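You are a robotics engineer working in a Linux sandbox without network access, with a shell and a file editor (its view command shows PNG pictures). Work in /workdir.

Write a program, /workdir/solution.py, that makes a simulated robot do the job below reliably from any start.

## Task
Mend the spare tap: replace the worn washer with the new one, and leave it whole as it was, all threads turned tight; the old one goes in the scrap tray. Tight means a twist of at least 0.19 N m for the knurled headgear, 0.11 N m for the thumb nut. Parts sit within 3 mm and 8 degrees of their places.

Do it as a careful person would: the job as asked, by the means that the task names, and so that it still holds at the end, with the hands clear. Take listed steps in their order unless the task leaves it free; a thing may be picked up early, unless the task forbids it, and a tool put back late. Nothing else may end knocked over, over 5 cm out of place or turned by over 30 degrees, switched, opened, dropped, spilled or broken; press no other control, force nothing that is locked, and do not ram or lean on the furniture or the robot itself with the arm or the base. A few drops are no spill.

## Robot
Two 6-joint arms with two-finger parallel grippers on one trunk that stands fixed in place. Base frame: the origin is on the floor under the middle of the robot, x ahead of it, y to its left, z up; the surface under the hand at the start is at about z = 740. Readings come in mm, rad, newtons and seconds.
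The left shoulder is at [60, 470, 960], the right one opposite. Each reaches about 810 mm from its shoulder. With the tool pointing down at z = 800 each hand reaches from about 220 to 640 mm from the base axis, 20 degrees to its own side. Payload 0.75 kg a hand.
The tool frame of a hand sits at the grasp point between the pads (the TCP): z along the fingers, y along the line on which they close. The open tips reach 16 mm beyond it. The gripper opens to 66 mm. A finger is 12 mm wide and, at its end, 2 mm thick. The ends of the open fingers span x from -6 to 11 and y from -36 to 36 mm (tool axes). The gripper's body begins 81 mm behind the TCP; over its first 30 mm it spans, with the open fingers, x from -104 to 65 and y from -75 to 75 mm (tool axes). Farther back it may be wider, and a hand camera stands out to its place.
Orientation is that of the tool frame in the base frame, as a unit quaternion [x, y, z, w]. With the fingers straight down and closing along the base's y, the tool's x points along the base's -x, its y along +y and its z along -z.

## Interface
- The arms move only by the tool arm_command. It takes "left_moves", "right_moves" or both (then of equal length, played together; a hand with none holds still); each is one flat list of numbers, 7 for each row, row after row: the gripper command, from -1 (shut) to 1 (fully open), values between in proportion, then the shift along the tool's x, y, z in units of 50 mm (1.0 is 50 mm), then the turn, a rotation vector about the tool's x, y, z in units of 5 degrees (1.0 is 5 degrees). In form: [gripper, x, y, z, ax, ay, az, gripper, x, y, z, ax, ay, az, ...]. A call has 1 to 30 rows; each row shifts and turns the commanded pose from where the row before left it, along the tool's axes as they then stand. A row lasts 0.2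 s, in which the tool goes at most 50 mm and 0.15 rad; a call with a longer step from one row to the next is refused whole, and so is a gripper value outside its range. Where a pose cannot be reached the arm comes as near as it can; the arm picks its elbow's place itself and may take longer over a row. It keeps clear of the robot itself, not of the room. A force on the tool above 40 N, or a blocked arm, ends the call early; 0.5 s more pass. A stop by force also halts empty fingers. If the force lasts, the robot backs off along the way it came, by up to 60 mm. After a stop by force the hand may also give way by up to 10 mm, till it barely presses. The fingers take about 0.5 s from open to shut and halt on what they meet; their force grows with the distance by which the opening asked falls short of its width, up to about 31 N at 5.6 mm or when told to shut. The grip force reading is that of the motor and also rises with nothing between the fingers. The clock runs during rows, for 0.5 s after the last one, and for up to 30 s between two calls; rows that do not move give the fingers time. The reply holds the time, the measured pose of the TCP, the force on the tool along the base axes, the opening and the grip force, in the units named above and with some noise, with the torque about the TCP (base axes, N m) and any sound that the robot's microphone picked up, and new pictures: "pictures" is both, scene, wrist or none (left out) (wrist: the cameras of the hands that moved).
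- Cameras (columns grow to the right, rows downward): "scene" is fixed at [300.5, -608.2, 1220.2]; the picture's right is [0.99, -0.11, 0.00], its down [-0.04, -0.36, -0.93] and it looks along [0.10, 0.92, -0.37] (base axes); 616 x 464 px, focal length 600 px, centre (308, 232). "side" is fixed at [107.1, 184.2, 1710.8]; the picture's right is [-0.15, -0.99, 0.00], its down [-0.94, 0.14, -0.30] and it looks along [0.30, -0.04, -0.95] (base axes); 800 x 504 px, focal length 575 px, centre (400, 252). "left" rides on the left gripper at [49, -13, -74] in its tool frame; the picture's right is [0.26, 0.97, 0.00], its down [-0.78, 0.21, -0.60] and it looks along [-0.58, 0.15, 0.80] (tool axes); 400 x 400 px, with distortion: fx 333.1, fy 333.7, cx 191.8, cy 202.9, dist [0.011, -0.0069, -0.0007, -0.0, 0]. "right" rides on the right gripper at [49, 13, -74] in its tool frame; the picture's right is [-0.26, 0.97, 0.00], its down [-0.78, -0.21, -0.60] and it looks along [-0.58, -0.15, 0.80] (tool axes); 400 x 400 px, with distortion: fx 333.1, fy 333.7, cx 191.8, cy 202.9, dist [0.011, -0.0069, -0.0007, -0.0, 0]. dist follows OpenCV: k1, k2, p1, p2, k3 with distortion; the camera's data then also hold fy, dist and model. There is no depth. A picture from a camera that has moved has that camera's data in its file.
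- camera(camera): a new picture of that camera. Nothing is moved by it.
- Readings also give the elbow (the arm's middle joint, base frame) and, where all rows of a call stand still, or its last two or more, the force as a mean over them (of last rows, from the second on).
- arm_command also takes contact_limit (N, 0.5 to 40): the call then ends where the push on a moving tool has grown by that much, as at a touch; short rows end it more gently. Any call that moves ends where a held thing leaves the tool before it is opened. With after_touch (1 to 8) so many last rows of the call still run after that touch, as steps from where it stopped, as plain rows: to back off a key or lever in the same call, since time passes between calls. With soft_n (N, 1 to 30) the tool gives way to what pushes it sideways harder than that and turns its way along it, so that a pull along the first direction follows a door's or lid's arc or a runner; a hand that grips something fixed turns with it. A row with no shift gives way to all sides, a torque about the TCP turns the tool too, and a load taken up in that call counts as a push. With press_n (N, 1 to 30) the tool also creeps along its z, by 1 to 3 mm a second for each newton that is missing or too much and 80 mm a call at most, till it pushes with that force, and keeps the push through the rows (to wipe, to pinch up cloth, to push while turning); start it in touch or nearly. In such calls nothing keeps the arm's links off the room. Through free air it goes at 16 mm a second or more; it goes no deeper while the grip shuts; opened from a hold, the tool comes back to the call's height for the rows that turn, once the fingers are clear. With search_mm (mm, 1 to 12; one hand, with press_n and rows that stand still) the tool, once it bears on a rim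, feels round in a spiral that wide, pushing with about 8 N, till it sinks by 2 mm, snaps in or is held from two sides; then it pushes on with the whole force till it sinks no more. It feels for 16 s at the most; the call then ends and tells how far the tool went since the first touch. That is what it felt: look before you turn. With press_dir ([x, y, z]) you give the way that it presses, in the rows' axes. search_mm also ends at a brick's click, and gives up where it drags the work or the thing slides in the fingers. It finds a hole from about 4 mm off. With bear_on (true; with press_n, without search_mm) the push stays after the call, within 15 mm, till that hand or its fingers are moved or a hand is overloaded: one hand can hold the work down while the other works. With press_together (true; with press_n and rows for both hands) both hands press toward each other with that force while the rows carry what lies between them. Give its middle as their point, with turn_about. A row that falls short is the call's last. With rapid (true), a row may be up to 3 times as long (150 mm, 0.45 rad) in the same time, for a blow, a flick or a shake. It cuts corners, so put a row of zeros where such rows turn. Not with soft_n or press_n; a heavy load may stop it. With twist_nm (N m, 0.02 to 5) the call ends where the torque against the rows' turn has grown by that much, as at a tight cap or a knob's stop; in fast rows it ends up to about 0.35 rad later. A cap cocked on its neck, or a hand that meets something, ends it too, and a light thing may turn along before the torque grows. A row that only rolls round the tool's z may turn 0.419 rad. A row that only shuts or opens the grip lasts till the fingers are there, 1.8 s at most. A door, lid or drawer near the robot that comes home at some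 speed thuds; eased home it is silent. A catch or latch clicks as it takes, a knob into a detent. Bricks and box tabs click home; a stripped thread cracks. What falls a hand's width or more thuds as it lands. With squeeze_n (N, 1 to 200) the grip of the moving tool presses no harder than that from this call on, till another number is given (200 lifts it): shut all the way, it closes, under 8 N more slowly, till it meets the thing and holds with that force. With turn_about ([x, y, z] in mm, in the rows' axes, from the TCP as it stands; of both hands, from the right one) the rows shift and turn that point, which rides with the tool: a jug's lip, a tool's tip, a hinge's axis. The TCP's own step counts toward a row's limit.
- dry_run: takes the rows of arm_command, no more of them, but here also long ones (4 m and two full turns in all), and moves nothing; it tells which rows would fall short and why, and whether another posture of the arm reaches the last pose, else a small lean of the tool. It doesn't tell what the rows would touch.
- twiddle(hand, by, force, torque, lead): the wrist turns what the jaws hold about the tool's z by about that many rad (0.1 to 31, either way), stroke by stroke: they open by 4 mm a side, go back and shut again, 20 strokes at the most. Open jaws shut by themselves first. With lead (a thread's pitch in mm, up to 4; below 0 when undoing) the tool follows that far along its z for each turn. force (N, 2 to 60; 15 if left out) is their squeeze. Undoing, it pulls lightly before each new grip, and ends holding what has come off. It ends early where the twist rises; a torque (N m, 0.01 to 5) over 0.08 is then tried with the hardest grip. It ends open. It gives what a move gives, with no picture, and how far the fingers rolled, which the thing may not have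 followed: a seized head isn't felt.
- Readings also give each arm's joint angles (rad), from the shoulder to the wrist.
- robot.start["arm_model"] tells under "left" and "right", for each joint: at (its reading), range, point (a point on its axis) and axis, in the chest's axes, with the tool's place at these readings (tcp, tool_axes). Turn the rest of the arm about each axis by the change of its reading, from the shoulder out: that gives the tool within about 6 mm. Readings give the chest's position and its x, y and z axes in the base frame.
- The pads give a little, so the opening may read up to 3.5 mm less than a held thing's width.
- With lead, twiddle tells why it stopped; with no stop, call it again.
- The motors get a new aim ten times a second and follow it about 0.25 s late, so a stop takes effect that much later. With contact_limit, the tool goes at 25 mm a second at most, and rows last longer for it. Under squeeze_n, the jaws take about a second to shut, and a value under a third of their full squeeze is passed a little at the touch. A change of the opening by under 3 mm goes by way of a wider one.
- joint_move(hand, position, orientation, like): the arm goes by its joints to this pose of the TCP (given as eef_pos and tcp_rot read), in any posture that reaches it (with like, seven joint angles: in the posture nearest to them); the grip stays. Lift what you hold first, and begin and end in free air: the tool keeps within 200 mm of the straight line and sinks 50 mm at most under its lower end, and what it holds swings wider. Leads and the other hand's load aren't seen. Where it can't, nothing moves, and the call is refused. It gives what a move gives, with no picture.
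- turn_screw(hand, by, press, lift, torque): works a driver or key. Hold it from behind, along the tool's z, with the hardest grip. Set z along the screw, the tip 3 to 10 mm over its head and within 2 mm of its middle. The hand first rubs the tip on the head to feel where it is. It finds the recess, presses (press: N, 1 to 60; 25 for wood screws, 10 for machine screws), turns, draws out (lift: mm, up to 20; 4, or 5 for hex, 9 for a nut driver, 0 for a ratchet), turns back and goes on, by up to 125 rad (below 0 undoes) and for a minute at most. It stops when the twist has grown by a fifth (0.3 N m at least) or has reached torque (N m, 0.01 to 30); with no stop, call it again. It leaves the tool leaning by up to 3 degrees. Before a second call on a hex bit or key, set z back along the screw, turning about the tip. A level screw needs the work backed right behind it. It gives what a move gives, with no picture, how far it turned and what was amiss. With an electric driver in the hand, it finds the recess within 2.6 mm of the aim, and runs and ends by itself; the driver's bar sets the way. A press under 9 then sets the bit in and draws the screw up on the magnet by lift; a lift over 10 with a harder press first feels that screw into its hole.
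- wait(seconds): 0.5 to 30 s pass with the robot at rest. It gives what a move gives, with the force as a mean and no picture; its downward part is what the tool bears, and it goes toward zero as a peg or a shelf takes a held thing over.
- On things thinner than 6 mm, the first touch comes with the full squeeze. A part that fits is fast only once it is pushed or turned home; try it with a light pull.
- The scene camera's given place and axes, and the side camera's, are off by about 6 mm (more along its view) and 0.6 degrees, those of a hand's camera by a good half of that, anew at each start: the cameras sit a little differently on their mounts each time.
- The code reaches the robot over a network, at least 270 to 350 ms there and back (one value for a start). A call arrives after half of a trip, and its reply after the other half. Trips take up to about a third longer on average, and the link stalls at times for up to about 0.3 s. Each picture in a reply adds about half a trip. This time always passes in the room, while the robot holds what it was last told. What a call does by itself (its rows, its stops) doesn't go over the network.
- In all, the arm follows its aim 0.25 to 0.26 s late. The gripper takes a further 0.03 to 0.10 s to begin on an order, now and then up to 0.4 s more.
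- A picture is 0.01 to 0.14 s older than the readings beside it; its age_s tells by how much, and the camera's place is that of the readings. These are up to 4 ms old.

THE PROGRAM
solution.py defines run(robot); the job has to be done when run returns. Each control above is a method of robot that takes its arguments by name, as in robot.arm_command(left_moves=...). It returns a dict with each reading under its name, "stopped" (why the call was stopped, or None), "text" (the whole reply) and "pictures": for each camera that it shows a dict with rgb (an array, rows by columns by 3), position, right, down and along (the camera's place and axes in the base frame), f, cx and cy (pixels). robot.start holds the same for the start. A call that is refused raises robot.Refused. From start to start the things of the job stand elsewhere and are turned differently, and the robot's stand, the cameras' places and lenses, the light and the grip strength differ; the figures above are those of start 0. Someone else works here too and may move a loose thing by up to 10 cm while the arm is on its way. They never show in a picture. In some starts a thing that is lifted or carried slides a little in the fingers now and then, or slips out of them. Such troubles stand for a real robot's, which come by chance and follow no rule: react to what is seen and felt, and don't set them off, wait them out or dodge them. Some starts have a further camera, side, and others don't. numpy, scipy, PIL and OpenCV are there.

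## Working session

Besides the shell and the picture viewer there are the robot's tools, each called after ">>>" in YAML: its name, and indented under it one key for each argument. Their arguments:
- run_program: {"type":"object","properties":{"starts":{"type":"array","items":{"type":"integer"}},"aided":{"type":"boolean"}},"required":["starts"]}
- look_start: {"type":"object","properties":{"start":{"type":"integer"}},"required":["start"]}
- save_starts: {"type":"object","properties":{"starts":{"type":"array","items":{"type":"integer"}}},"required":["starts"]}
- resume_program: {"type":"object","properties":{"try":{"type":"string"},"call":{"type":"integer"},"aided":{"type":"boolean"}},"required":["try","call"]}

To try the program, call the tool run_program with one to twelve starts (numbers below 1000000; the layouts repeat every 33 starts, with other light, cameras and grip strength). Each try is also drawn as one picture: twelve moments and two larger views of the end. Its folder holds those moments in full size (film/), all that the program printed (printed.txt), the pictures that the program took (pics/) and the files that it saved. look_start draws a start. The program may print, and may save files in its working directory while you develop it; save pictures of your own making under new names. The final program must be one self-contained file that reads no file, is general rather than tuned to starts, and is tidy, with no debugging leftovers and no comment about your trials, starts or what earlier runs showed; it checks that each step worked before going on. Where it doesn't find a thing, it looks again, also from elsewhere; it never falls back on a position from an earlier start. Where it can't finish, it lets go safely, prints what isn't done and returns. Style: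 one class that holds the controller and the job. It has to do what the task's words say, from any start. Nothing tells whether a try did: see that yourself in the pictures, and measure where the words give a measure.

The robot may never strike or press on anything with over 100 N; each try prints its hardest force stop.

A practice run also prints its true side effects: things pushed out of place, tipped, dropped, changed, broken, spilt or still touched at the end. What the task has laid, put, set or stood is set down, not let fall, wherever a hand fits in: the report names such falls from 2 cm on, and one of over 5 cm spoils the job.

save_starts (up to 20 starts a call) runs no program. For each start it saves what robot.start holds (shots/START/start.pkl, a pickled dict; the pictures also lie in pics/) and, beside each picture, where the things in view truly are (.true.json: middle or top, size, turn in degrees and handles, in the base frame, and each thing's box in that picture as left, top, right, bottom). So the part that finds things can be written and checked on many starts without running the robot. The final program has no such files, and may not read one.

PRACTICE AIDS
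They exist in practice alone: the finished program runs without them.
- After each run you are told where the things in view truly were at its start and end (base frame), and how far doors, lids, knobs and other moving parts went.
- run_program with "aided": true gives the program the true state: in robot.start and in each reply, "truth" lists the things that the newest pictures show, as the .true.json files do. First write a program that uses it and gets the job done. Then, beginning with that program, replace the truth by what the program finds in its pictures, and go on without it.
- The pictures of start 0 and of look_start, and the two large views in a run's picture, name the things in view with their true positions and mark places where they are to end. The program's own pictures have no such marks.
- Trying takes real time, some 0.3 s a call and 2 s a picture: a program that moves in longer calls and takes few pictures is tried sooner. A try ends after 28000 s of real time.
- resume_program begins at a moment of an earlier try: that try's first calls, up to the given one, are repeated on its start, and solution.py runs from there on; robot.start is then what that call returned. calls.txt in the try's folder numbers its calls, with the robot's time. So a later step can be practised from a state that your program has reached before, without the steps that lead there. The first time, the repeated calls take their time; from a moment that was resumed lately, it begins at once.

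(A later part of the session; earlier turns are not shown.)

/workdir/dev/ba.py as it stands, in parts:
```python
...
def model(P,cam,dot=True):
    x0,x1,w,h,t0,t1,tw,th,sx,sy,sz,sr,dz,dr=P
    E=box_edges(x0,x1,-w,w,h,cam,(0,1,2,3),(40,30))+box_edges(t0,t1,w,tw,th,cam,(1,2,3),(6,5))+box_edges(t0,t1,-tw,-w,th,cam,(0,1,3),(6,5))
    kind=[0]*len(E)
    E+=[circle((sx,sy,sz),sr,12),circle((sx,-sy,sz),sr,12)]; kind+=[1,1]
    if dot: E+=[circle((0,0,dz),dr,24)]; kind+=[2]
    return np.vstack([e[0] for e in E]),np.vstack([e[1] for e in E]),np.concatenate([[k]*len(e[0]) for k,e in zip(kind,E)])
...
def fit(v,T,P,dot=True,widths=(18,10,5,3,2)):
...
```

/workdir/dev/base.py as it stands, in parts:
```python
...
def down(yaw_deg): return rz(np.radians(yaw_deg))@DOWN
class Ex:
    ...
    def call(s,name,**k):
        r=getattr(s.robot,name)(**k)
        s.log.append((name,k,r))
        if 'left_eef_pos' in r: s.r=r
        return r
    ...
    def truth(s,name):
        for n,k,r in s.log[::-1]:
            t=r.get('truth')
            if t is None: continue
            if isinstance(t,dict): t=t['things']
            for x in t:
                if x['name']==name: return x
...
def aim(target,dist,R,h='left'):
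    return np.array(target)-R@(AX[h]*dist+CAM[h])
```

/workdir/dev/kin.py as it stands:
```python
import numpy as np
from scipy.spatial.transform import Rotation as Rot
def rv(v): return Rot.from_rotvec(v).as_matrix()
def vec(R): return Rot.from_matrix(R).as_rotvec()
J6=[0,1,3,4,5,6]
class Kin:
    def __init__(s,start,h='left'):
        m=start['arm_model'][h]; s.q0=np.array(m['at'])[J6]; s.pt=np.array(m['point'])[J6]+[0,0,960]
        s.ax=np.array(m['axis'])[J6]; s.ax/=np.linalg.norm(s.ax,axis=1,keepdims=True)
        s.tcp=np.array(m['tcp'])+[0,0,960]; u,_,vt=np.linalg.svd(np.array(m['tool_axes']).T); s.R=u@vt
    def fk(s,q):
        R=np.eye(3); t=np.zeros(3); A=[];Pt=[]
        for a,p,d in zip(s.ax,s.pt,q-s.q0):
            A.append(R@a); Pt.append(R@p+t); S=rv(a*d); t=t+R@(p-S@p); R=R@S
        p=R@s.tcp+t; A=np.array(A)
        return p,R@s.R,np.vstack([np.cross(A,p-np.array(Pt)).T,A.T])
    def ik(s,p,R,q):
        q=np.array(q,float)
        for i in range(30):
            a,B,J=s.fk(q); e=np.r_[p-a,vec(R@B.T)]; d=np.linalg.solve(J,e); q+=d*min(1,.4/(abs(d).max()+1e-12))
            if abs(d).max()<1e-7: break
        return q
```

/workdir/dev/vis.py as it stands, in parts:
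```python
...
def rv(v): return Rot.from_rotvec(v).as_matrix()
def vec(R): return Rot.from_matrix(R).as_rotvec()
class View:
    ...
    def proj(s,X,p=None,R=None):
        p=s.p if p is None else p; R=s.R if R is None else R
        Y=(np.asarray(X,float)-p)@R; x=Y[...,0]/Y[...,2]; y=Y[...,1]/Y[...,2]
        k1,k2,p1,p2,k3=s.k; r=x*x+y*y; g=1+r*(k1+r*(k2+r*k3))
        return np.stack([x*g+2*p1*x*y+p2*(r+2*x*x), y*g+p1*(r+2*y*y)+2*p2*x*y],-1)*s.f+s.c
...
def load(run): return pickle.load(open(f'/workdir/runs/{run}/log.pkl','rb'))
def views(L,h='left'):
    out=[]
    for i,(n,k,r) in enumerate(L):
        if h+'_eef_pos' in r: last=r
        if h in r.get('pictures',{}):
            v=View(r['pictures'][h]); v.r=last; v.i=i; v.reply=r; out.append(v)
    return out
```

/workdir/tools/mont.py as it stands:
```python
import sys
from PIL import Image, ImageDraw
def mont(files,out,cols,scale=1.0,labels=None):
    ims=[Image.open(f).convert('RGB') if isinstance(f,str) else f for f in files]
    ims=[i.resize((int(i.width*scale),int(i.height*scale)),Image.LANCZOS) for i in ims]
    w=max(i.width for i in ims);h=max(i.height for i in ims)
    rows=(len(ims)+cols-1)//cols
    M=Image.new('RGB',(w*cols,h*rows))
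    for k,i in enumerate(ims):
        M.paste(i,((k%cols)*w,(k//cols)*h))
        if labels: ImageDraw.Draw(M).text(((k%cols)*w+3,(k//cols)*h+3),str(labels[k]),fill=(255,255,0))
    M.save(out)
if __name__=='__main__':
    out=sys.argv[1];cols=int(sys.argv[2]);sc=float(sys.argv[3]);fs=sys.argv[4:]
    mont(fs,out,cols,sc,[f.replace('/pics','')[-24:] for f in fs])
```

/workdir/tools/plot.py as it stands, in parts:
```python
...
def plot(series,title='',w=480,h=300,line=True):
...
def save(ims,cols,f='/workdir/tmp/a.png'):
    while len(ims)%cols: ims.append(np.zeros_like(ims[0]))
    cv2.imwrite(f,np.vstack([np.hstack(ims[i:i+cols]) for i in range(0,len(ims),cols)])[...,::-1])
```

>>> run_program:
  starts: [1,4,6]
  aided: true

```text
start 1: the program ran to its end; ended at 83 s after 35 calls; force stops 0; side effects: none; picture: runs/007_start1/film.png
truly, at the start (base frame, mm): new washer middle [454.0, 12.0, 759.0], turned 89.0 degrees; bell cover middle [336.0, 100.0, 838.0], turned -90.0 degrees; cross handle middle [336.0, 100.0, 870.0], turned -90.0 degrees; thumb nut middle [336.0, 100.0, 885.0], turned -90.0 degrees; scrap top [391.0, 265.0, 744.0], turned -88.0 degrees; scrap tray middle [391.0, 265.0, 753.0], turned -88.0 degrees; red tin middle [291.0, -235.0, 763.0], turned 0.0 degrees; yellow tin middle [471.0, -235.0, 763.0], turned 0.0 degrees; tap leaflet middle [633.0, 81.0, 873.0], turned -101.0 degrees
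truly, at the end (base frame, mm): new washer middle [454.0, 12.0, 759.0], turned 89.0 degrees; bell cover middle [336.0, 100.0, 838.0], turned -90.0 degrees; cross handle middle [336.0, 100.0, 870.0], turned -90.0 degrees; thumb nut middle [336.0, 100.0, 885.0], turned -90.0 degrees; scrap top [391.0, 265.0, 744.0], turned -88.0 degrees; scrap tray middle [391.0, 265.0, 753.0], turned -88.0 degrees; tap leaflet middle [633.0, 81.0, 873.0], turned -101.0 degrees; red tin middle [291.0, -235.0, 763.0], turned 0.0 degrees; yellow tin middle [471.0, -235.0, 763.0], turned 0.0 degrees; rice rack middle [331.0, -375.0, 755.0], turned -90.0 degrees; spoon rest middle [234.0, -448.0, 748.0], turned -90.0 degrees; long spoon middle [234.0, -451.0, 757.0], turned -90.0 degrees; tiffin frame middle [446.0, -450.0, 820.0], turned -90.0 degrees

14.6 [ 286.5  149.5 1000. ] [-1.4  1.3 -7.6] [ 1.24  0.6  -0.03] [0.96, 0.14, 0.0, 1.621, -0.005, 1.405, 0.175] None
16.9 [ 336.  100. 1040.] [-2.7  0.8 -0.8] [ 0.62 -0.01 -0.03] [0.935, 0.361, 0.0, 1.145, -0.005, 1.644, 0.15] None
21.1 [336. 100. 960.] [ 1.2 -1.9  4.1] [-0.11 -0.46 -0.34] [0.932, 0.382, 0.0, 1.363, -0.003, 1.389, 0.925] None
23.3 [266. 100. 940.] [ 2.5 -0.3 -5.5] [ 1.03  0.23 -0.11] [1.061, 0.295, 0.0, 1.6, -0.003, 1.264, 1.059] None
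25.6 [246. 100. 870.] [ 4.1 -1.6  3.4] [-0.23 -0.34  0.  ] [1.1, 0.34, 0.0, 1.752, -0.003, 1.042, 1.101] None
28.3 [ 266.  100. 1000.] [ -2.1   0.5 -11.4] [ 1.6   0.46 -0.11] [1.07, 0.248, 0.0, 1.484, -0.005, 1.438, 1.068] None
32.5 [336. 100. 960.] [ 0.1 -3.6  6.1] [-0.25 -0.6  -0.44] [0.937, 0.38, 0.0, 1.36, -0.005, 1.391, 1.714] None
34.8 [279.43  43.43 940.  ] [-0.93  2.07 -0.4 ] [ 0.6  -0.25 -0.08] [1.1, 0.457, 0.0, 1.328, -0.007, 1.363, 1.883] None
37.1 [258.22  22.22 850.  ] [ 3.58 -1.42  4.3 ] [-0.25 -0.6   0.13] [1.152, 0.59, 0.0, 1.4, -0.009, 1.143, 1.943] None
41.6 [336.  60. 960.] [-0.3  5.2 -1.8] [ 0.65 -0.    0.  ] [0.976, 0.49, 0.0, 1.208, -0.007, 1.452, 2.546] None
44.0 [336. -10. 870.] [ 1.6  4.  -1.4] [ 0.81 -0.    0.  ] [1.045, 0.81, 0.0, 0.946, -0.007, 1.396, 2.616] None
46.0 [336. -50. 830.] [ 2.5  3.1 -2.4] [ 0.73 -0.08 -0.08] [1.079, 1.058, 0.0, 0.606, -0.007, 1.487, 2.648] None
48.5 [336.   0. 960.] [  0.3  -1.4 -13.9] [1.38 0.41 0.16] [1.044, 0.77, 0.0, 0.761, -0.007, 1.635, 2.615] None
54.4 [296. 100. 960.] [ 2.6 -1.4 -6.5] [ 0.8   0.11 -0.11] [1.002, 0.326, 0.0, 1.485, -0.007, 1.342, 1.0] None
60.3 [336. 140. 960.] [ 1.2 -2.7 -6.4] [0.89 0.24 0.16] [0.88, 0.3, 0.0, 1.525, -0.009, 1.33, -0.688] None
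62.7 [336. 210. 870.] [ 1.7 -3.4 -3.5] [0.57 0.08 0.16] [0.763, 0.265, 0.0, 1.899, -0.009, 0.988, -0.803] None
64.7 [336. 240. 830.] [ 4.7 -2.3  3.8] [-0.41 -0.73 -0.  ] [0.693, 0.271, 0.0, 2.028, -0.005, 0.829, -0.876] None
67.3 [336. 200. 960.] [ 0.1  4.1 -8.4] [ 1.05  0.73 -0.  ] [0.77, 0.15, 0.0, 1.749, -0.005, 1.265, -0.801] None
72.2 [370.64 120.   960.  ] [ 0.86 -0.2   3.7 ] [-0.29 -0.67  0.16] [0.846, 0.396, 0.0, 1.344, -0.007, 1.391, -1.768] None
74.3 [413.94 145.   930.  ] [-0.04  1.5   0.6 ] [ 0.06 -0.22  0.27] [0.742, 0.464, 0.0, 1.346, -0.005, 1.33, -1.871] None
80.6 [336. 100. 930.] [3.5 0.8 5.4] [-0.22 -0.53 -0.03] [0.925, 0.4, 0.0, 1.433, -0.005, 1.3, 0.14] None
82.3 [336. 100. 960.] [  1.2   3.7 -10.9] [1.39 0.66 0.08] [0.925, 0.4, 0.0, 1.388, -0.005, 1.382, 0.141] None

start 4: the program ran to its end; ended at 82 s after 35 calls; force stops 0; side effects: none; picture: runs/007_start4/film.png
truly, at the start (base frame, mm): new washer middle [339.0, 35.0, 759.0], turned 17.0 degrees; bell cover middle [386.0, 150.0, 838.0], turned -90.0 degrees; cross handle middle [386.0, 150.0, 870.0], turned -90.0 degrees; thumb nut middle [386.0, 150.0, 885.0], turned -90.0 degrees; scrap top [441.0, 315.0, 744.0], turned -88.0 degrees; red tin middle [341.0, -185.0, 763.0], turned 0.0 degrees; scrap tray middle [441.0, 315.0, 753.0], turned -88.0 degrees; yellow tin middle [521.0, -185.0, 763.0], turned 0.0 degrees; tap leaflet middle [645.0, 119.0, 873.0], turned -99.0 degrees; rice rack middle [381.0, -325.0, 755.0], turned -90.0 degrees
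truly, at the end (base frame, mm): new washer middle [339.0, 35.0, 759.0], turned 17.0 degrees; bell cover middle [386.0, 150.0, 838.0], turned -90.0 degrees; cross handle middle [386.0, 150.0, 870.0], turned -90.0 degrees; thumb nut middle [386.0, 150.0, 885.0], turned -90.0 degrees; scrap top [441.0, 315.0, 744.0], turned -88.0 degrees; scrap tray middle [441.0, 315.0, 753.0], turned -88.0 degrees; tap leaflet middle [645.0, 119.0, 873.0], turned -99.0 degrees; red tin middle [341.0, -185.0, 763.0], turned 0.0 degrees; rice rack middle [381.0, -325.0, 755.0], turned -90.0 degrees; long spoon middle [284.0, -401.0, 757.0], turned -90.0 degrees; spoon rest middle [284.0, -398.0, 748.0], turned -90.0 degrees; yellow tin middle [521.0, -185.0, 763.0], turned 0.0 degrees; tiffin frame middle [496.0, -400.0, 820.0], turned -90.0 degrees
07] None
15.1 [ 336.5  199.5 1000. ] [-0.1  1.9 -8.6] [1.18 0.75 0.18] [0.773, 0.124, 0.0, 1.646, -0.005, 1.396, -0.009] None
17.3 [ 386.  150. 1040.] [-0.1  3.4 -1.6] [0.51 0.04 0.23] [0.773, 0.34, 0.0, 1.18, -0.005, 1.63, -0.01] None
21.5 [386. 150. 960.] [4.4 0.5 2.3] [ 0.23 -0.57  0.23] [0.773, 0.37, 0.0, 1.389, -0.01, 1.379, 0.777] None
23.7 [316. 150. 940.] [ 4.9  2.  -4.8] [ 1.03  0.   -0.11] [0.888, 0.25, 0.0, 1.665, -0.01, 1.241, 0.89] None
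25.9 [296. 150. 870.] [5.4 1.6 6.1] [ 0.   -0.69  0.11] [0.927, 0.284, 0.0, 1.831, -0.012, 1.019, 0.934] None
28.4 [ 316.  150. 1000.] [-2.3 -0.2 -9.1] [1.49 0.46 0.  ] [0.906, 0.201, 0.0, 1.545, -0.01, 1.422, 0.908] None
32.6 [386. 150. 960.] [ 0.4 -0.5  3.8] [ 0.26 -0.64 -0.33] [0.78, 0.36, 0.0, 1.398, -0.01, 1.377, 1.56] None
34.8 [329.43  93.43 940.  ] [2.87 3.37 2.1 ] [ 0.47 -0.55 -0.08] [0.946, 0.398, 0.0, 1.415, -0.012, 1.332, 1.731] None
37.2 [308.22  72.22 850.  ] [4.18 1.28 1.6 ] [ 0.16 -0.68  0.03] [1.009, 0.527, 0.0, 1.52, -0.012, 1.089, 1.801] None
41.6 [386. 110. 960.] [ 0.1  4.2 -0.5] [ 1.05  0.08 -0.16] [0.833, 0.466, 0.0, 1.244, -0.009, 1.443, 2.403] None
44.0 [386.  40. 870.] [ 0.1  5.3 -2.3] [ 1.05  0.08 -0.16] [0.92, 0.747, 0.0, 1.068, -0.01, 1.342, 2.489] None
46.0 [386.   0. 830.] [ 1.6  4.8 -3.1] [ 1.05 -0.08 -0.16] [0.962, 0.944, 0.0, 0.833, -0.01, 1.379, 2.531] None
48.5 [386.  50. 960.] [ -1.2   0.6 -15.1] [1.78 0.65 0.  ] [0.916, 0.689, 0.0, 0.911, -0.01, 1.571, 2.485] None
54.3 [346. 150. 960.] [ 3.5  2.9 -7.5] [ 1.03  0.23 -0.23] [0.834, 0.291, 0.0, 1.545, -0.009, 1.323, 0.834] None
60.1 [386. 190. 960.] [ 1.  -1.3 -6.9] [0.97 0.49 0.16] [0.714, 0.297, 0.0, 1.532, -0.009, 1.33, -0.853] None
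62.5 [386. 260. 870.] [ 2.  -2.1  0. ] [ 0.32 -0.16  0.16] [0.576, 0.274, 0.0, 1.871, -0.007, 0.997, -0.988] None
64.5 [386. 290. 830.] [ 3.1 -1.8  2.9] [ 0.   -0.49  0.16] [0.508, 0.305, 0.0, 1.976, -0.007, 0.853, -1.056] None
67.1 [386. 250. 960.] [-0.4  5.  -8.4] [ 1.13  0.97 -0.  ] [0.588, 0.173, 0.0, 1.716, -0.007, 1.278, -0.981] None
71.9 [420.64 170.   960.  ] [-0.64  1.9  -0.6 ] [0.63 0.29 0.13] [0.695, 0.41, 0.0, 1.337, -0.007, 1.405, -1.922] None
73.8 [463.94 195.   930.  ] [-0.54  3.3  -1.8 ] [0.58 0.51 0.16] [0.595, 0.503, 0.0, 1.292, -0.005, 1.36, -2.019] None
80.0 [386. 150. 930.] [4.2 2.7 2.8] [ 0.04 -0.51 -0.18] [0.768, 0.387, 0.0, 1.463, -0.007, 1.286, -0.019] None
81.8 [386. 150. 960.] [  1.3   4.4 -11.8] [ 1.48  0.88 -0.18] [0.77, 0.386, 0.0, 1.412, -0.007, 1.372, -0.017] None

start 6: the program ran to its end; ended at 80 s after 35 calls; force stops 0; side effects: none; picture: runs/007_start6/film.png
truly, at the start (base frame, mm): new washer middle [324.0, 78.0, 759.0], turned 50.0 degrees; bell cover middle [436.0, 100.0, 838.0], turned -90.0 degrees; cross handle middle [436.0, 100.0, 870.0], turned -90.0 degrees; thumb nut middle [436.0, 100.0, 885.0], turned -90.0 degrees; scrap top [491.0, 265.0, 744.0], turned -88.0 degrees; red tin middle [391.0, -235.0, 763.0], turned 0.0 degrees; scrap tray middle [491.0, 265.0, 753.0], turned -88.0 degrees; yellow tin middle [571.0, -235.0, 763.0], turned 0.0 degrees; rice rack middle [431.0, -375.0, 755.0], turned -90.0 degrees
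truly, at the end (base frame, mm): new washer middle [324.0, 78.0, 759.0], turned 50.0 degrees; bell cover middle [436.0, 100.0, 838.0], turned -90.0 degrees; cross handle middle [436.0, 100.0, 870.0], turned -90.0 degrees; thumb nut middle [436.0, 100.0, 885.0], turned -90.0 degrees; scrap top [491.0, 265.0, 744.0], turned -88.0 degrees; scrap tray middle [491.0, 265.0, 753.0], turned -88.0 degrees; red tin middle [391.0, -235.0, 763.0], turned 0.0 degrees; tap leaflet middle [764.0, 16.0, 873.0], turned -90.0 degrees; rice rack middle [431.0, -375.0, 755.0], turned -90.0 degrees; spoon rest middle [334.0, -448.0, 748.0], turned -90.0 degrees; long spoon middle [334.0, -451.0, 757.0], turned -90.0 degrees; yellow tin middle [571.0, -235.0, 763.0], turned 0.0 degrees
None
14.3 [ 386.5  149.5 1000. ] [-0.3  1.  -4.9] [0.73 0.57 0.08] [0.775, 0.358, 0.0, 1.297, -0.002, 1.504, -0.009] None
16.5 [ 436.  100. 1040.] [ 1.  -0.3  1.4] [0.3  0.12 0.08] [0.777, 0.742, 0.0, 0.489, -0.002, 1.916, -0.009] None
20.7 [436. 100. 960.] [ 2.3 -1.3 -7.5] [0.8  0.57 0.  ] [0.777, 0.674, 0.0, 0.916, -0.002, 1.571, 0.775] None
22.9 [366. 100. 940.] [ 3.2  1.6 -6.7] [ 0.92  0.46 -0.11] [0.874, 0.482, 0.0, 1.309, -0.003, 1.368, 0.873] None
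25.1 [346. 100. 870.] [5.1 0.9 5. ] [-0.23 -0.46  0.  ] [0.906, 0.492, 0.0, 1.496, -0.005, 1.145, 0.906] None
27.7 [ 366.  100. 1000.] [ -1.8  -1.7 -10.5] [1.38 0.8  0.  ] [0.887, 0.459, 0.0, 1.157, -0.003, 1.553, 0.885] None
31.9 [436. 100. 960.] [-0.5 -3.   2.4] [-0.02 -0.26 -0.69] [0.784, 0.648, 0.0, 0.929, -0.003, 1.562, 1.557] None
34.0 [379.43  43.43 940.  ] [ 2.17 -0.53  5.4 ] [-0.25 -0.6  -0.23] [0.927, 0.668, 0.0, 0.946, -0.005, 1.517, 1.707] None
36.4 [358.22  22.22 850.  ] [ 5.38 -0.22  3.6 ] [-0.19 -0.45  0.03] [0.977, 0.766, 0.0, 1.08, -0.005, 1.286, 1.763] None
40.9 [436.  60. 960.] [2.  2.8 0.7] [ 0.32 -0.    0.  ] [0.824, 0.813, 0.0, 0.634, -0.003, 1.7, 2.393] None
42.5 [436. -10. 870.] [ 3.  33.6 42.4] [ 0.32 -0.    0.  ] [0.867, 1.091, 0.0, 0.257, -0.003, 1.798, 2.436] None
43.7 [436. -50. 830.] [ 3.5 72.7 78.9] [ 0.32 -0.    0.16] [0.869, 1.108, 0.0, 0.236, -0.003, 1.803, 2.44] None
45.5 [436.   0. 960.] [-3.1 49.  11.4] [1.3  0.97 0.16] [0.848, 1.007, 0.0, 0.222, -0.003, 1.941, 2.419] None
51.5 [396. 100. 960.] [ 0.2 52.5 19.8] [0.34 0.34 0.11] [0.757, 0.379, 0.0, 1.318, 0.0, 1.454, 0.759] None
57.5 [436. 140. 960.] [-2.9 49.5 18.4] [0.32 0.32 0.16] [0.646, 0.394, 0.0, 1.295, -0.002, 1.459, -0.923] None
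59.9 [436. 210. 870.] [-2.7 50.4 20.5] [-0.    0.49  0.16] [0.51, 0.353, 0.0, 1.667, 0.003, 1.129, -1.061] None
61.8 [436. 240. 830.] [-1.7 49.2 29.4] [-0.65 -0.49  0.16] [0.447, 0.356, 0.0, 1.784, 0.005, 0.99, -1.126] None
64.4 [436. 200. 960.] [-3.8 54.5 15.7] [0.24 1.22 0.16] [0.522, 0.278, 0.0, 1.484, 0.005, 1.401, -1.047] None
69.2 [470.64 120.   960.  ] [-3.74 51.4  23.9 ] [-0.11 -0.03  0.02] [0.634, 0.536, 0.0, 1.049, 0.0, 1.555, -1.986] None
71.2 [513.94 145.   930.  ] [-3.84 50.6  25.3 ] [-0.03  0.11  0.02] [0.548, 0.641, 0.0, 0.962, 0.0, 1.539, -2.072] None
77.4 [436. 100. 930.] [-0.2 54.7 21.8] [ 0.28  0.38 -0.03] [0.698, 0.497, 0.0, 1.218, 0.0, 1.435, -0.089] None
79.2 [436. 100. 960.] [-1.8 55.7 12.6] [ 0.84  1.14 -0.03] [0.698, 0.494, 0.0, 1.155, 0.002, 1.518, -0.089] None
```

```bash
cd /workdir; cat > tmp/t3.py <<'E'
import sys; sys.path[:0]=['dev','tools']
from ba import *; from kin import Kin,J6
P=np.load('tmp/P.npy')
OUT={}
for run,T in (('005_start0',(436,100)),('007_start1',(336,100)),('007_start4',(386,150)),('007_start6',(436,100))):
    L=load(run); K=Kin(L[0][2]); T=np.array([*T,740.]); V=views(L)[1:]; G=[]
    prev=None
    for v in V:
        tcp=np.array(v.r['left_eef_pos'])
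        if prev is not None:
            E=prev.R@prev.R0.T; v.R=E@v.R0; v.p=tcp+E@(v.p0-tcp)+prev.d
        q=fit(v,T,P,widths=(30,18,10,5,3,2))
        if q and q[0]>60 and q[1]<.3 and abs(v.r['left_joint angles'][5])>.3:
            E=v.R@v.R0.T; v.d=v.p+E@(tcp-v.p0)-tcp; prev=v; G.append(v)
            v.tcp=tcp; v.Rt=Rot.from_quat(v.r['left_tcp_rot']).as_matrix(); v.q=np.array(v.r['left_joint angles'])[J6]; v.J=K.fk(v.q)[2]
            v.X=model(P,v.p-T)[0][v.m[0]]+T
    def pose(x,v,mode):
        d=v.J@(x[:6]/200); E=rv(d[3:]+(x[15:18]/200 if mode>=2 else 0))
        t=v.tcp+x[6:9]+(d[:3] if mode%2==0 else v.J[:3]@(x[18:24]/200))
        Rc=E@v.R0@rv(x[12:15]/200); pc=t+E@(v.p0-v.tcp+v.Rt@x[9:12])
        return pc,Rc
    for mode in (0,1,3):
        def res(x): return np.concatenate([((v.proj(v.X,*pose(x,v,mode))-v.m[1])*v.m[2]).sum(1) for v in G]+[x/30])
        s=least_squares(res,np.zeros(24),loss='soft_l1',f_scale=.3); x=s.x
        e=np.array([np.r_[(lambda p,R:R@v.R.T@(v.p*0+T+[0,0,100]-v.p)+p-(T+[0,0,100]))(*pose(x,v,mode)),np.degrees(vec(pose(x,v,mode)[1]@v.R.T))] for v in G])
        print(run,len(G),mode,'med',np.median(abs(s.fun)).round(2),'rms',np.sqrt((e**2).mean(0)),'max',abs(e).max(0))
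        print('    jo',np.degrees(x[:6]/200),'t',x[6:9],'mount',x[9:12],np.degrees(x[12:15]/200),'wr',np.degrees(x[15:18]/200),'pj',np.degrees(x[18:]/200))
    OUT[run]=[(v.tcp,v.Rt,v.q,v.J,v.p0,v.R0,v.p,v.R) for v in G]
pickle.dump(OUT,open('tmp/poses.pkl','wb'))
E
python3 tmp/t3.py
```

```text
005_start0 23 0 med 0.19 rms [0.36 0.2  0.61 0.11 0.08 0.06] max [1.27 0.5  1.86 0.4  0.21 0.11]
    jo [-0.68 -0.48  0.73  2.77 -0.66 -5.45] t [ 1.39  3.03 -3.99] mount [-1.47 -4.35 -2.6 ] [ 0.29  3.05 -4.24] wr [0. 0. 0.] pj [0. 0. 0. 0. 0. 0.]
005_start0 23 1 med 0.19 rms [0.32 0.21 0.62 0.08 0.1  0.06] max [1.14 0.64 1.92 0.28 0.4  0.14]
    jo [-0.66 -3.77 -3.77  2.74  7.09 -7.85] t [ 0.55  2.84 -4.56] mount [-2.28 -6.24 -2.58] [ 0.29  4.45 -6.15] wr [-0.  0. -0.] pj [-0.69 -0.56  0.78  2.6  -0.85 -0.03]
005_start0 23 3 med 0.18 rms [0.28 0.17 0.62 0.07 0.1  0.08] max [0.88 0.41 1.91 0.24 0.42 0.27]
    jo [-0.37 -4.27 -4.27  2.96  7.2  -6.76] t [ 0.43  1.66 -3.83] mount [-1.86 -5.28 -1.81] [ 0.28  3.74 -5.2 ] wr [0.79 0.49 0.38] pj [-0.71 -0.55  0.76  2.39 -0.62 -0.02]
007_start1 19 0 med 0.28 rms [0.4  0.39 0.86 0.13 0.11 0.05] max [0.96 0.9  1.42 0.27 0.25 0.1 ]
    jo [ 0.56  0.04  0.52 -1.43 -0.19  6.05] t [2.28 0.25 1.72] mount [-0.83  1.36  2.19] [ 0.19 -1.25  1.27] wr [0. 0. 0.] pj [0. 0. 0. 0. 0. 0.]
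007_start1 19 1 med 0.21 rms [0.29 0.19 0.61 0.06 0.06 0.06] max [0.68 0.53 1.36 0.1  0.17 0.13]
    jo [  0.81  10.21  10.12  -1.36 -19.73  -3.26] t [-0.04  3.18  0.55] mount [-3.11 -6.54  1.6 ] [ 0.06  4.49 -6.49] wr [ 0.  0. -0.] pj [ 0.62 -0.33  0.94 -1.63 -1.84 -0.02]
007_start1 19 3 med 0.21 rms [0.28 0.21 0.6  0.07 0.06 0.06] max [0.67 0.52 1.31 0.17 0.1  0.13]
    jo [  0.48   9.86   9.84  -1.54 -19.69  -6.6 ] t [ 1.6  1.8 -0.3] mount [-4.27 -9.35  0.83] [ 0.02  6.59 -9.31] wr [ 0.39  0.54 -0.48] pj [ 0.61 -0.35  0.96 -1.49 -1.28 -0.01]
007_start4 18 0 med 0.29 rms [0.38 0.4  0.99 0.11 0.13 0.08] max [1.04 1.03 1.83 0.2  0.28 0.24]
    jo [ 0.84  0.25  0.05 -2.93  0.41 35.76] t [ 1.85 -0.99 14.05] mount [-3.13 33.54 12.52] [  0.31 -22.54  30.19] wr [0. 0. 0.] pj [0. 0. 0. 0. 0. 0.]
007_start4 18 1 med 0.22 rms [0.3  0.2  0.83 0.07 0.05 0.07] max [0.56 0.44 1.94 0.13 0.09 0.25]
    jo [  1.79   5.75   5.78  -2.67 -10.26  16.07] t [-1.17  1.49  3.26] mount [ 1.5  16.09  3.6 ] [  0.15 -10.24  13.55] wr [ 0.  0. -0.] pj [ 1.03 -0.28  0.45 -3.59 -1.2  -0.21]
007_start4 18 3 med 0.21 rms [0.27 0.25 0.81 0.08 0.03 0.11] max [0.59 0.56 1.87 0.17 0.08 0.2 ]
    jo [ 1.35  2.11  2.1  -3.31 -3.32  8.25] t [2.03 2.23 1.2 ] mount [1.57 8.05 1.6 ] [ 0.09 -4.92  6.49] wr [-0.15  1.   -1.35] pj [ 1.01 -0.3   0.46 -2.79 -0.71 -0.21]
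007_start6 20 0 med 0.38 rms [0.35 0.69 1.16 0.17 0.19 0.09] max [0.99 1.47 1.82 0.36 0.39 0.19]
    jo [ 0.5   0.38 -0.26 -2.05 -0.89  6.22] t [-4.53 -1.87  4.57] mount [0.57 5.32 3.66] [ 0.27 -2.56  3.8 ] wr [0. 0. 0.] pj [0. 0. 0. 0. 0. 0.]
007_start6 20 1 med 0.2 rms [0.21 0.23 0.64 0.08 0.07 0.07] max [0.59 0.61 1.29 0.2  0.15 0.14]
    jo [  3.52  15.32  15.39  -2.02 -30.85 -19.02] t [-9.14  2.16 10.98] mount [ -8.44 -17.56  11.42] [  0.1   14.34 -19.02] wr [-0. -0.  0.] pj [ 0.66 -0.02  0.1  -2.53 -3.06 -0.01]
007_start6 20 3 med 0.19 rms [0.19 0.25 0.63 0.07 0.05 0.06] max [0.49 0.66 1.26 0.16 0.09 0.13]
    jo [  1.71  14.54  14.41  -2.29 -29.86 -16.36] t [-6.51  0.38 10.07] mount [ -6.87 -15.66  10.55] [  0.06  12.71 -16.84] wr [ 0.31  0.72 -1.73] pj [ 0.69 -0.04  0.13 -2.46 -2.22  0.01]
```

```bash
cd /workdir; cat > tmp/t4.py <<'E'
import sys; sys.path[:0]=['dev','tools']
from ba import *
OUT=pickle.load(open('tmp/poses.pkl','rb'))
for run,G in OUT.items():
    def pose(x,g):
        tcp,Rt,q,J,p0,R0,p,R=g
        d=J@(x[:6]/200+x[15:21]*np.r_[0,(tcp[:2]-[60,470])@(tcp[:2]-[60,470])/450**2-1,0,0,0,0]/200); E=rv(d[3:])
        t=tcp+x[6:9]+d[:3]
        return t+E@(p0-tcp+Rt@x[9:12]),E@R0@rv(x[12:15]/200)
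    def err(x,g):
        p,R=pose(x,g); pt=g[6]+g[7][:,2]*150
        return np.r_[p+R@g[7].T@(pt-g[6])-pt,np.degrees(vec(R@g[7].T))]
    def res(x): return np.concatenate([err(x,g)/[.3,.3,.5,.1,.1,.1] for g in G]+[x/np.r_[[8]*6,[5]*3,[3]*3,[1.2]*3,[.001]*6]])
    s=least_squares(res,np.zeros(21),loss='soft_l1'); x=s.x
    print(run,'jo',np.degrees(x[:6]/200),'t',x[6:9],'mount',x[9:12],np.degrees(x[12:15]/200))
    if run!='005_start0':
      for g in G: print('   ',err(x,g),g[0],g[2])
E
python3 tmp/t4.py
```

```text
005_start0 jo [-0.52 -0.47  0.58  2.71 -0.41 -0.07] t [ 2.46  3.67 -1.8 ] mount [-0.26  0.09  0.18] [ 0.34 -0.08 -0.03]
007_start1 jo [ 0.54  0.01  0.34 -1.37  0.16  4.2 ] t [ 2.78 -0.1  -0.65] mount [-0.15 -0.2   0.58] [ 0.02 -0.2  -0.21]
    [-0.5   0.13 -0.09  0.03  0.02 -0.  ] [339.4  99.6 964.7] [ 0.93  0.38  1.36 -0.    1.39  0.15]
    [-0.04 -0.18  0.25 -0.03 -0.05  0.08] [290.1 150.8 935.3] [ 0.95  0.19  1.75 -0.    1.22  0.16]
    [ 0.13 -0.24  1.09  0.01 -0.01  0.05] [270.6 169.7 875.3] [ 0.96  0.19  1.97 -0.01  0.97  0.18]
    [ 0.46 -0.43 -0.54  0.01 -0.    0.03] [285.1 150.8 992.4] [ 0.96  0.14  1.62 -0.01  1.41  0.17]
    [-0.03  0.   -0.78  0.05  0.04  0.05] [ 333.3  100.8 1039.2] [ 0.94  0.36  1.15 -0.01  1.64  0.15]
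    [-0.24  0.21 -0.06 -0.01  0.04 -0.02] [337.2  98.1 964.1] [ 0.93  0.38  1.36 -0.    1.39  0.93]
    [ 0.13 -0.02  0.21 -0.01 -0.03  0.01] [268.5  99.7 934.5] [ 1.06  0.29  1.6  -0.    1.26  1.06]
    [-0.22  0.11  0.91 -0.09 -0.22 -0.03] [250.1  98.4 873.4] [ 1.1   0.34  1.75 -0.    1.04  1.1 ]
    [ 0.45  0.04 -0.43 -0.01  0.01  0.02] [263.9 100.5 988.6] [ 1.07  0.25  1.48 -0.01  1.44  1.07]
    [-0.3  -0.36 -0.19 -0.03  0.04 -0.01] [336.1  96.4 966.1] [ 0.94  0.38  1.36 -0.01  1.39  1.71]
    [ 0.19  0.06  0.31  0.04 -0.04 -0.06] [278.5  45.5 939.6] [ 1.1   0.46  1.33 -0.01  1.36  1.88]
    [ 0.09 -0.2  -0.18 -0.04 -0.01 -0.02] [335.7  65.2 958.2] [ 0.98  0.49  1.21 -0.01  1.45  2.55]
    [ 0.29  0.57 -0.07  0.    0.02  0.07] [336.3  -1.4 946.1] [ 1.04  0.77  0.76 -0.01  1.64  2.62]
    [-0.2   0.21 -0.23 -0.    0.03  0.03] [298.6  98.6 953.5] [ 1.    0.33  1.49 -0.01  1.34  1.  ]
    [ 0.14  0.26  0.32  0.01 -0.   -0.05] [337.2 137.3 953.6] [ 0.88  0.3   1.52 -0.01  1.33 -0.69]
    [ 0.09 -0.19  0.   -0.09 -0.01 -0.1 ] [336.1 204.1 951.6] [ 0.77  0.15  1.75 -0.01  1.26 -0.8 ]
    [ 0.14  0.12 -0.21  0.02  0.   -0.03] [371.5 119.8 963.7] [ 0.85  0.4   1.34 -0.01  1.39 -1.77]
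    [-0.43 -0.38  0.07 -0.02 -0.    0.  ] [413.9 146.5 930.6] [ 0.74  0.46  1.35 -0.01  1.33 -1.87]
    [-0.36  0.18  0.19  0.04  0.01 -0.02] [337.2 103.7 949.1] [ 0.93  0.4   1.39 -0.01  1.38  0.14]
007_start4 jo [ 0.57  0.36 -0.6  -2.4   1.86 -2.21] t [ 3.43 -2.46  1.26] mount [1.1  1.49 1.66] [ 0.12 -0.17 -0.03]
    [-0.28  0.44  0.06  0.04  0.03 -0.01] [388.9 151.3 963.6] [ 0.77  0.36  1.4  -0.01  1.38 -0.01]
    [ 0.03 -0.17  0.32  0.02 -0.04  0.1 ] [339.1 199.3 934.7] [ 0.77  0.18  1.77 -0.01  1.21 -0.01]
    [ 0.64  0.05  0.82 -0.04 -0.07  0.09] [318.8 219.4 872.3] [ 0.77  0.18  2.   -0.01  0.95 -0.01]
    [-0.04 -0.55 -0.29  0.04  0.01  0.03] [336.4 201.4 991.4] [ 0.77  0.12  1.65 -0.01  1.4  -0.01]
    [-0.39  0.01 -1.15  0.06  0.07 -0.1 ] [ 385.9  153.4 1038.4] [ 0.77  0.34  1.18 -0.01  1.63 -0.01]
    [-0.59  0.   -0.28 -0.03  0.06 -0.01] [390.4 150.5 962.3] [ 0.77  0.37  1.39 -0.01  1.38  0.78]
    [-0.    0.04 -0.1   0.   -0.04 -0.01] [320.9 152.  935.2] [ 0.89  0.25  1.67 -0.01  1.24  0.89]
    [ 0.18  0.62  0.62  0.04 -0.13  0.1 ] [301.4 151.6 876.1] [ 0.93  0.28  1.83 -0.01  1.02  0.93]
    [-0.04 -0.48 -1.03  0.01  0.03  0.03] [313.7 149.8 990.9] [ 0.91  0.2   1.54 -0.01  1.42  0.91]
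    [ 0.58  0.35 -0.8  -0.01 -0.04 -0.03] [332.3  96.8 942.1] [ 0.95  0.4   1.42 -0.01  1.33  1.73]
    [-0.1  -0.45 -0.35  0.06 -0.08 -0.26] [386.1 114.2 959.5] [ 0.83  0.47  1.24 -0.01  1.44  2.4 ]
    [ 0.36  1.01 -0.77  0.01 -0.07  0.01] [384.8  50.6 944.9] [ 0.92  0.69  0.91 -0.01  1.57  2.48]
    [-0.16 -0.05 -0.21 -0.01  0.01  0.  ] [349.5 152.9 952.5] [ 0.83  0.29  1.54 -0.01  1.32  0.83]
    [ 0.05 -0.05  0.37  0.03  0.   -0.04] [387.  188.7 953.1] [ 0.71  0.3   1.53 -0.01  1.33 -0.85]
    [ 0.13 -0.79  0.66 -0.12  0.02 -0.04] [385.6 255.  951.6] [ 0.59  0.17  1.72 -0.01  1.28 -0.98]
    [ 0.37  0.01  0.34  0.01 -0.04 -0.01] [420.  171.9 959.4] [ 0.69  0.41  1.34 -0.01  1.41 -1.92]
    [-0.24 -0.13  0.44 -0.07 -0.05 -0.01] [463.4 198.3 928.2] [ 0.59  0.5   1.29 -0.01  1.36 -2.02]
    [-0.2   0.78  0.52  0.02  0.02  0.03] [390.2 152.7 932.8] [ 0.77  0.39  1.46 -0.01  1.29 -0.02]
007_start6 jo [ 0.46  0.21 -0.34 -1.9  -0.47  1.62] t [-2.87 -2.37 -0.25] mount [1.23 1.33 0.04] [0.09 0.17 0.05]
    [-0.11  0.59  0.12  0.04  0.03  0.03] [438.5  99.1 949. ] [ 0.78  0.68  0.92 -0.    1.57 -0.  ]
    [ 0.02  0.1   0.51  0.01 -0.06  0.09] [389.4 148.1 932.8] [ 0.78  0.41  1.43 -0.    1.32 -0.01]
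    [ 0.41 -0.14  1.81  0.17 -0.08  0.12] [366.1 171.  866.2] [ 0.77  0.39  1.7  -0.    1.07 -0.01]
    [ 0.26 -0.22 -0.4   0.06  0.03  0.07] [386.2 150.5 995.1] [ 0.78  0.36  1.3  -0.    1.5  -0.01]
    [-0.35  0.14 -0.96  0.08  0.05 -0.07] [ 437.    99.7 1041.4] [ 0.78  0.74  0.49 -0.    1.92 -0.01]
    [-0.4   0.08  0.11 -0.02  0.05 -0.05] [438.3  98.7 952.5] [ 0.78  0.67  0.92 -0.    1.57  0.78]
    [ 0.01  0.3   0.15  0.01 -0.    0.04] [369.2 101.6 933.3] [ 0.87  0.48  1.31 -0.    1.37  0.87]
    [-0.06  0.71  0.67  0.07 -0.23  0.09] [351.1 100.9 875. ] [ 0.91  0.49  1.5  -0.01  1.15  0.91]
    [-0.23 -0.04 -0.74 -0.    0.   -0.03] [364.2  98.3 989.5] [ 0.89  0.46  1.16 -0.    1.55  0.89]
    [ 0.13  0.41 -0.27  0.09 -0.06 -0.  ] [381.6  42.9 945.4] [ 0.93  0.67  0.95 -0.01  1.52  1.71]
    [ 0.17 -0.34 -0.42 -0.01 -0.07 -0.13] [438.   62.8 960.7] [ 0.82  0.81  0.63 -0.    1.7   2.39]
    [ 0.16  0.66 -0.16  0.05 -0.07 -0.01] [439.   23.6 912.4] [ 0.87  1.09  0.26 -0.    1.8   2.44]
    [ 0.34  0.44  0.16  0.04 -0.06 -0.06] [439.5  22.7 908.9] [ 0.87  1.11  0.24 -0.    1.8   2.44]
    [ 0.17 -0.08 -0.5   0.01 -0.09 -0.1 ] [432.9  49.  971.4] [ 0.85  1.01  0.22 -0.    1.94  2.42]
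    [-0.13 -0.53 -0.32 -0.05  0.02  0.03] [396.2 152.5 979.8] [0.76 0.38 1.32 0.   1.45 0.76]
    [-0.07 -0.16  0.28 -0.08  0.01  0.01] [433.1 189.5 978.4] [ 0.65  0.39  1.29 -0.    1.46 -0.92]
    [ 0.37 -0.65  0.1  -0.05 -0.07 -0.03] [466.9 171.4 983.9] [ 0.63  0.54  1.05  0.    1.55 -1.99]
    [-0.11 -0.86  0.21 -0.12 -0.06  0.03] [510.1 195.6 955.3] [ 0.55  0.64  0.96  0.    1.54 -2.07]
    [-0.14 -0.09  0.4  -0.03  0.06 -0.02] [435.8 154.7 951.8] [ 0.7   0.5   1.22  0.    1.44 -0.09]
    [-0.41 -0.14 -0.11 -0.03  0.04 -0.01] [434.2 155.7 972.6] [ 0.7   0.49  1.16  0.    1.52 -0.09]
```

```bash
cd /workdir; cat > solution.py <<'E'
import sys; sys.path.insert(0,'/workdir/dev')
from base import *
from kin import Kin,J6
def run(robot):
    e=Ex(robot); K=Kin(robot.start)
    T=np.array(e.truth('thumb nut')['centre']); T[2]=740
    e.go([287,-150,1080],down(0),'right')
    e.go(T+[0,0,280],down(-45))
    q=np.array(e.r['left_joint angles'])[J6]
    q=K.ik(T+[0,0,220],down(-45),q); D=[]
    def go(qq,hold=2):
        p,R,_=K.fk(qq); r=e.go(p,R,hold=hold); D.append((qq.copy(),r))
    go(q)
    for j,st in ((0,1.5),(1,2.5),(2,2),(3,2),(4,2)):
        for k in [1]*14+[-1]*18+[1]*4:
            q[j]+=k*st/1000; go(q)
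    pickle.dump((robot.start['arm_model'],D),open('D.pkl','wb'))
E
```

```text
(no output)
```

>>> run_program:
  starts: [1]
  aided: true

```text
start 1: the program ran to its end; ended at 269 s after 183 calls; force stops 0; side effects: none; picture: runs/008_start1/film.png
truly, at the start (base frame, mm): new washer middle [454.0, 12.0, 759.0], turned 89.0 degrees; bell cover middle [336.0, 100.0, 838.0], turned -90.0 degrees; cross handle middle [336.0, 100.0, 870.0], turned -90.0 degrees; thumb nut middle [336.0, 100.0, 885.0], turned -90.0 degrees; scrap top [391.0, 265.0, 744.0], turned -88.0 degrees; scrap tray middle [391.0, 265.0, 753.0], turned -88.0 degrees; red tin middle [291.0, -235.0, 763.0], turned 0.0 degrees; yellow tin middle [471.0, -235.0, 763.0], turned 0.0 degrees; tap leaflet middle [633.0, 81.0, 873.0], turned -101.0 degrees
truly, at the end (base frame, mm): new washer middle [454.0, 12.0, 759.0], turned 89.0 degrees; bell cover middle [336.0, 100.0, 838.0], turned -90.0 degrees; cross handle middle [336.0, 100.0, 870.0], turned -90.0 degrees; thumb nut middle [336.0, 100.0, 885.0], turned -90.0 degrees; scrap top [391.0, 265.0, 744.0], turned -88.0 degrees; scrap tray middle [391.0, 265.0, 753.0], turned -88.0 degrees; tap leaflet middle [633.0, 81.0, 873.0], turned -101.0 degrees; red tin middle [291.0, -235.0, 763.0], turned 0.0 degrees; yellow tin middle [471.0, -235.0, 763.0], turned 0.0 degrees; rice rack middle [331.0, -375.0, 755.0], turned -90.0 degrees
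```

```bash
cd /workdir; cat > tmp/t2.py <<'E'
import sys; sys.path[:0]=['dev','tools']
from vis import *; from kin import *; from plot import *
am,D=pickle.load(open(f'runs/008_start1/D.pkl','rb')); K=Kin({'arm_model':am})
QC=np.array([d[0] for d in D]); QR=np.array([d[1]['left_joint angles'] for d in D])[:,J6]
Q=np.array([K.ik(np.array(r['left_eef_pos']),Rot.from_quat(r['left_tcp_rot']).as_matrix(),qc) for qc,r in D])
n=np.arange(len(D))
X=np.array([r['left_eef_pos'] for qc,r in D]); XC=np.array([K.fk(q)[0] for q in QC])
save([plot([(n,1000*(QC[:,j]-QC[0,j])),(n,1000*(Q[:,j]-QC[0,j])),(n,1000*(QR[:,j]-QC[0,j]))],f'j{j}',w=800,h=260) for j in range(5)]+[plot([(n,XC[:,j]-XC[0,j]),(n,X[:,j]-XC[0,j])],'xyz'[j],w=800,h=260) for j in range(3)],2)
E
python3 tmp/t2.py
```

```text
(no output)
```

View /workdir/tmp/a.png

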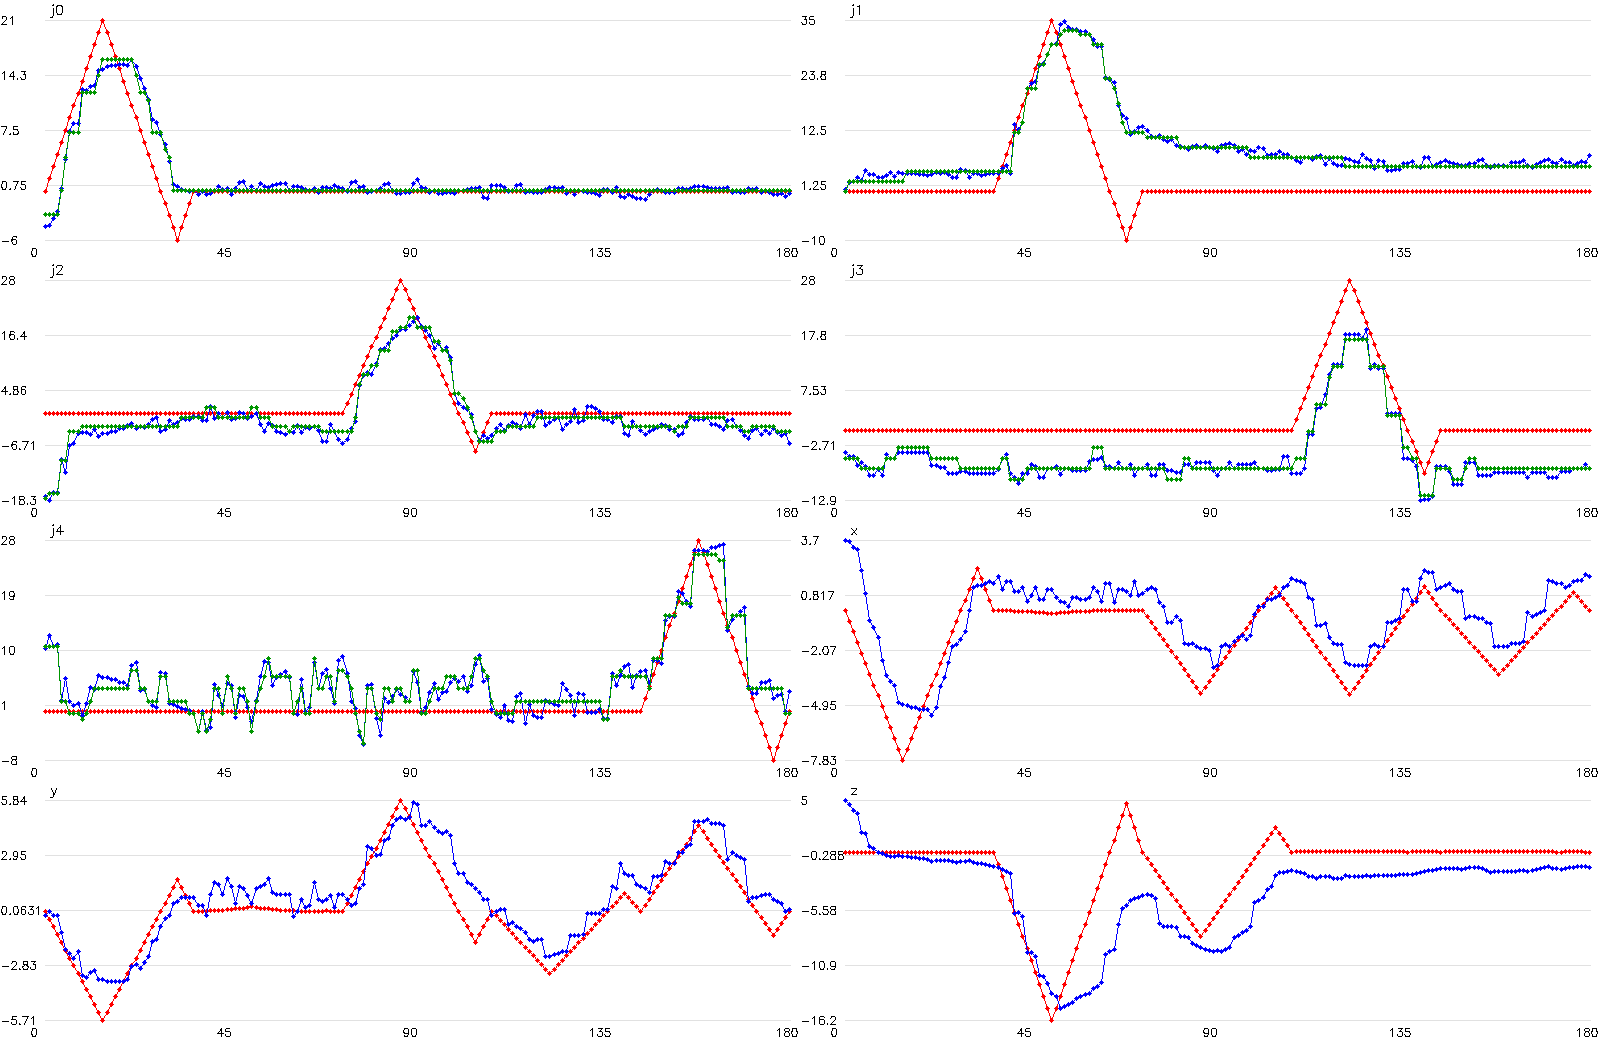

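```bash
cd /workdir; cat > solution.py <<'E'
import sys; sys.path.insert(0,'/workdir/dev')
from base import *
from kin import Kin,J6
def run(robot):
    e=Ex(robot); K=Kin(robot.start)
    P=np.array([400,60,1000.])
    R=down(60)@rv([0,np.radians(-45),0])
    e.go([287,-150,1080],down(0),'right')
    e.go(aim(P+[0,0,20],170,R,'right'),R,'right')
    e.go(P+[0,60,0],down(0)); 
    for yaw,g in ((-30,1),(-30,0),(-30,-.6),(-30,-1),(-120,-1),(-120,1)):
        r=e.go(P,down(yaw),g=g,hold=5,pictures='wrist'); e.call('camera',camera='right'); print(r['left_width'],r['left_finger_force'])
    e.save()
E
```

```text
(no output)
```

>>> run_program:
  starts: [0]
  aided: true

```text
start 0: the program ran to its end; ended at 30 s after 15 calls; force stops 0; side effects: none; picture: runs/009_start0/film.png
truly, at the start (base frame, mm): new washer middle [319.0, 146.0, 759.0], turned -176.0 degrees; bell cover middle [436.0, 100.0, 838.0], turned -90.0 degrees; cross handle middle [436.0, 100.0, 870.0], turned -90.0 degrees; thumb nut middle [436.0, 100.0, 885.0], turned -90.0 degrees; scrap top [491.0, 265.0, 744.0], turned -88.0 degrees; scrap tray middle [491.0, 265.0, 753.0], turned -88.0 degrees; red tin middle [391.0, -235.0, 763.0], turned 0.0 degrees
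truly, at the end (base frame, mm): new washer middle [319.0, 146.0, 759.0], turned -176.0 degrees; bell cover middle [436.0, 100.0, 838.0], turned -90.0 degrees; cross handle middle [436.0, 100.0, 870.0], turned -90.0 degrees; knurled headgear middle [436.0, 100.0, 848.0], turned -90.0 degrees; thumb nut middle [436.0, 100.0, 885.0], turned -90.0 degrees; scrap top [491.0, 265.0, 744.0], turned -88.0 degrees; scrap tray middle [491.0, 265.0, 753.0], turned -88.0 degrees; red tin middle [391.0, -235.0, 763.0], turned 0.0 degrees; tap leaflet middle [722.0, 127.0, 873.0], turned -83.0 degrees; yellow tin middle [571.0, -235.0, 763.0], turned 0.0 degrees
66.0 0.2
33.0 0.1
13.0 0.0
0.0 24.5
0.0 24.0
66.0 0.0
```

```bash
cd /workdir; python3 tools/mont.py tmp/a.png 4 1.2 $(ls runs/009_start0/pics/*_left.png | sed -n 2,5p) $(ls runs/009_start0/pics/*_right.png | sed -n '2p;5,7p')
```

```text
(no output)
```

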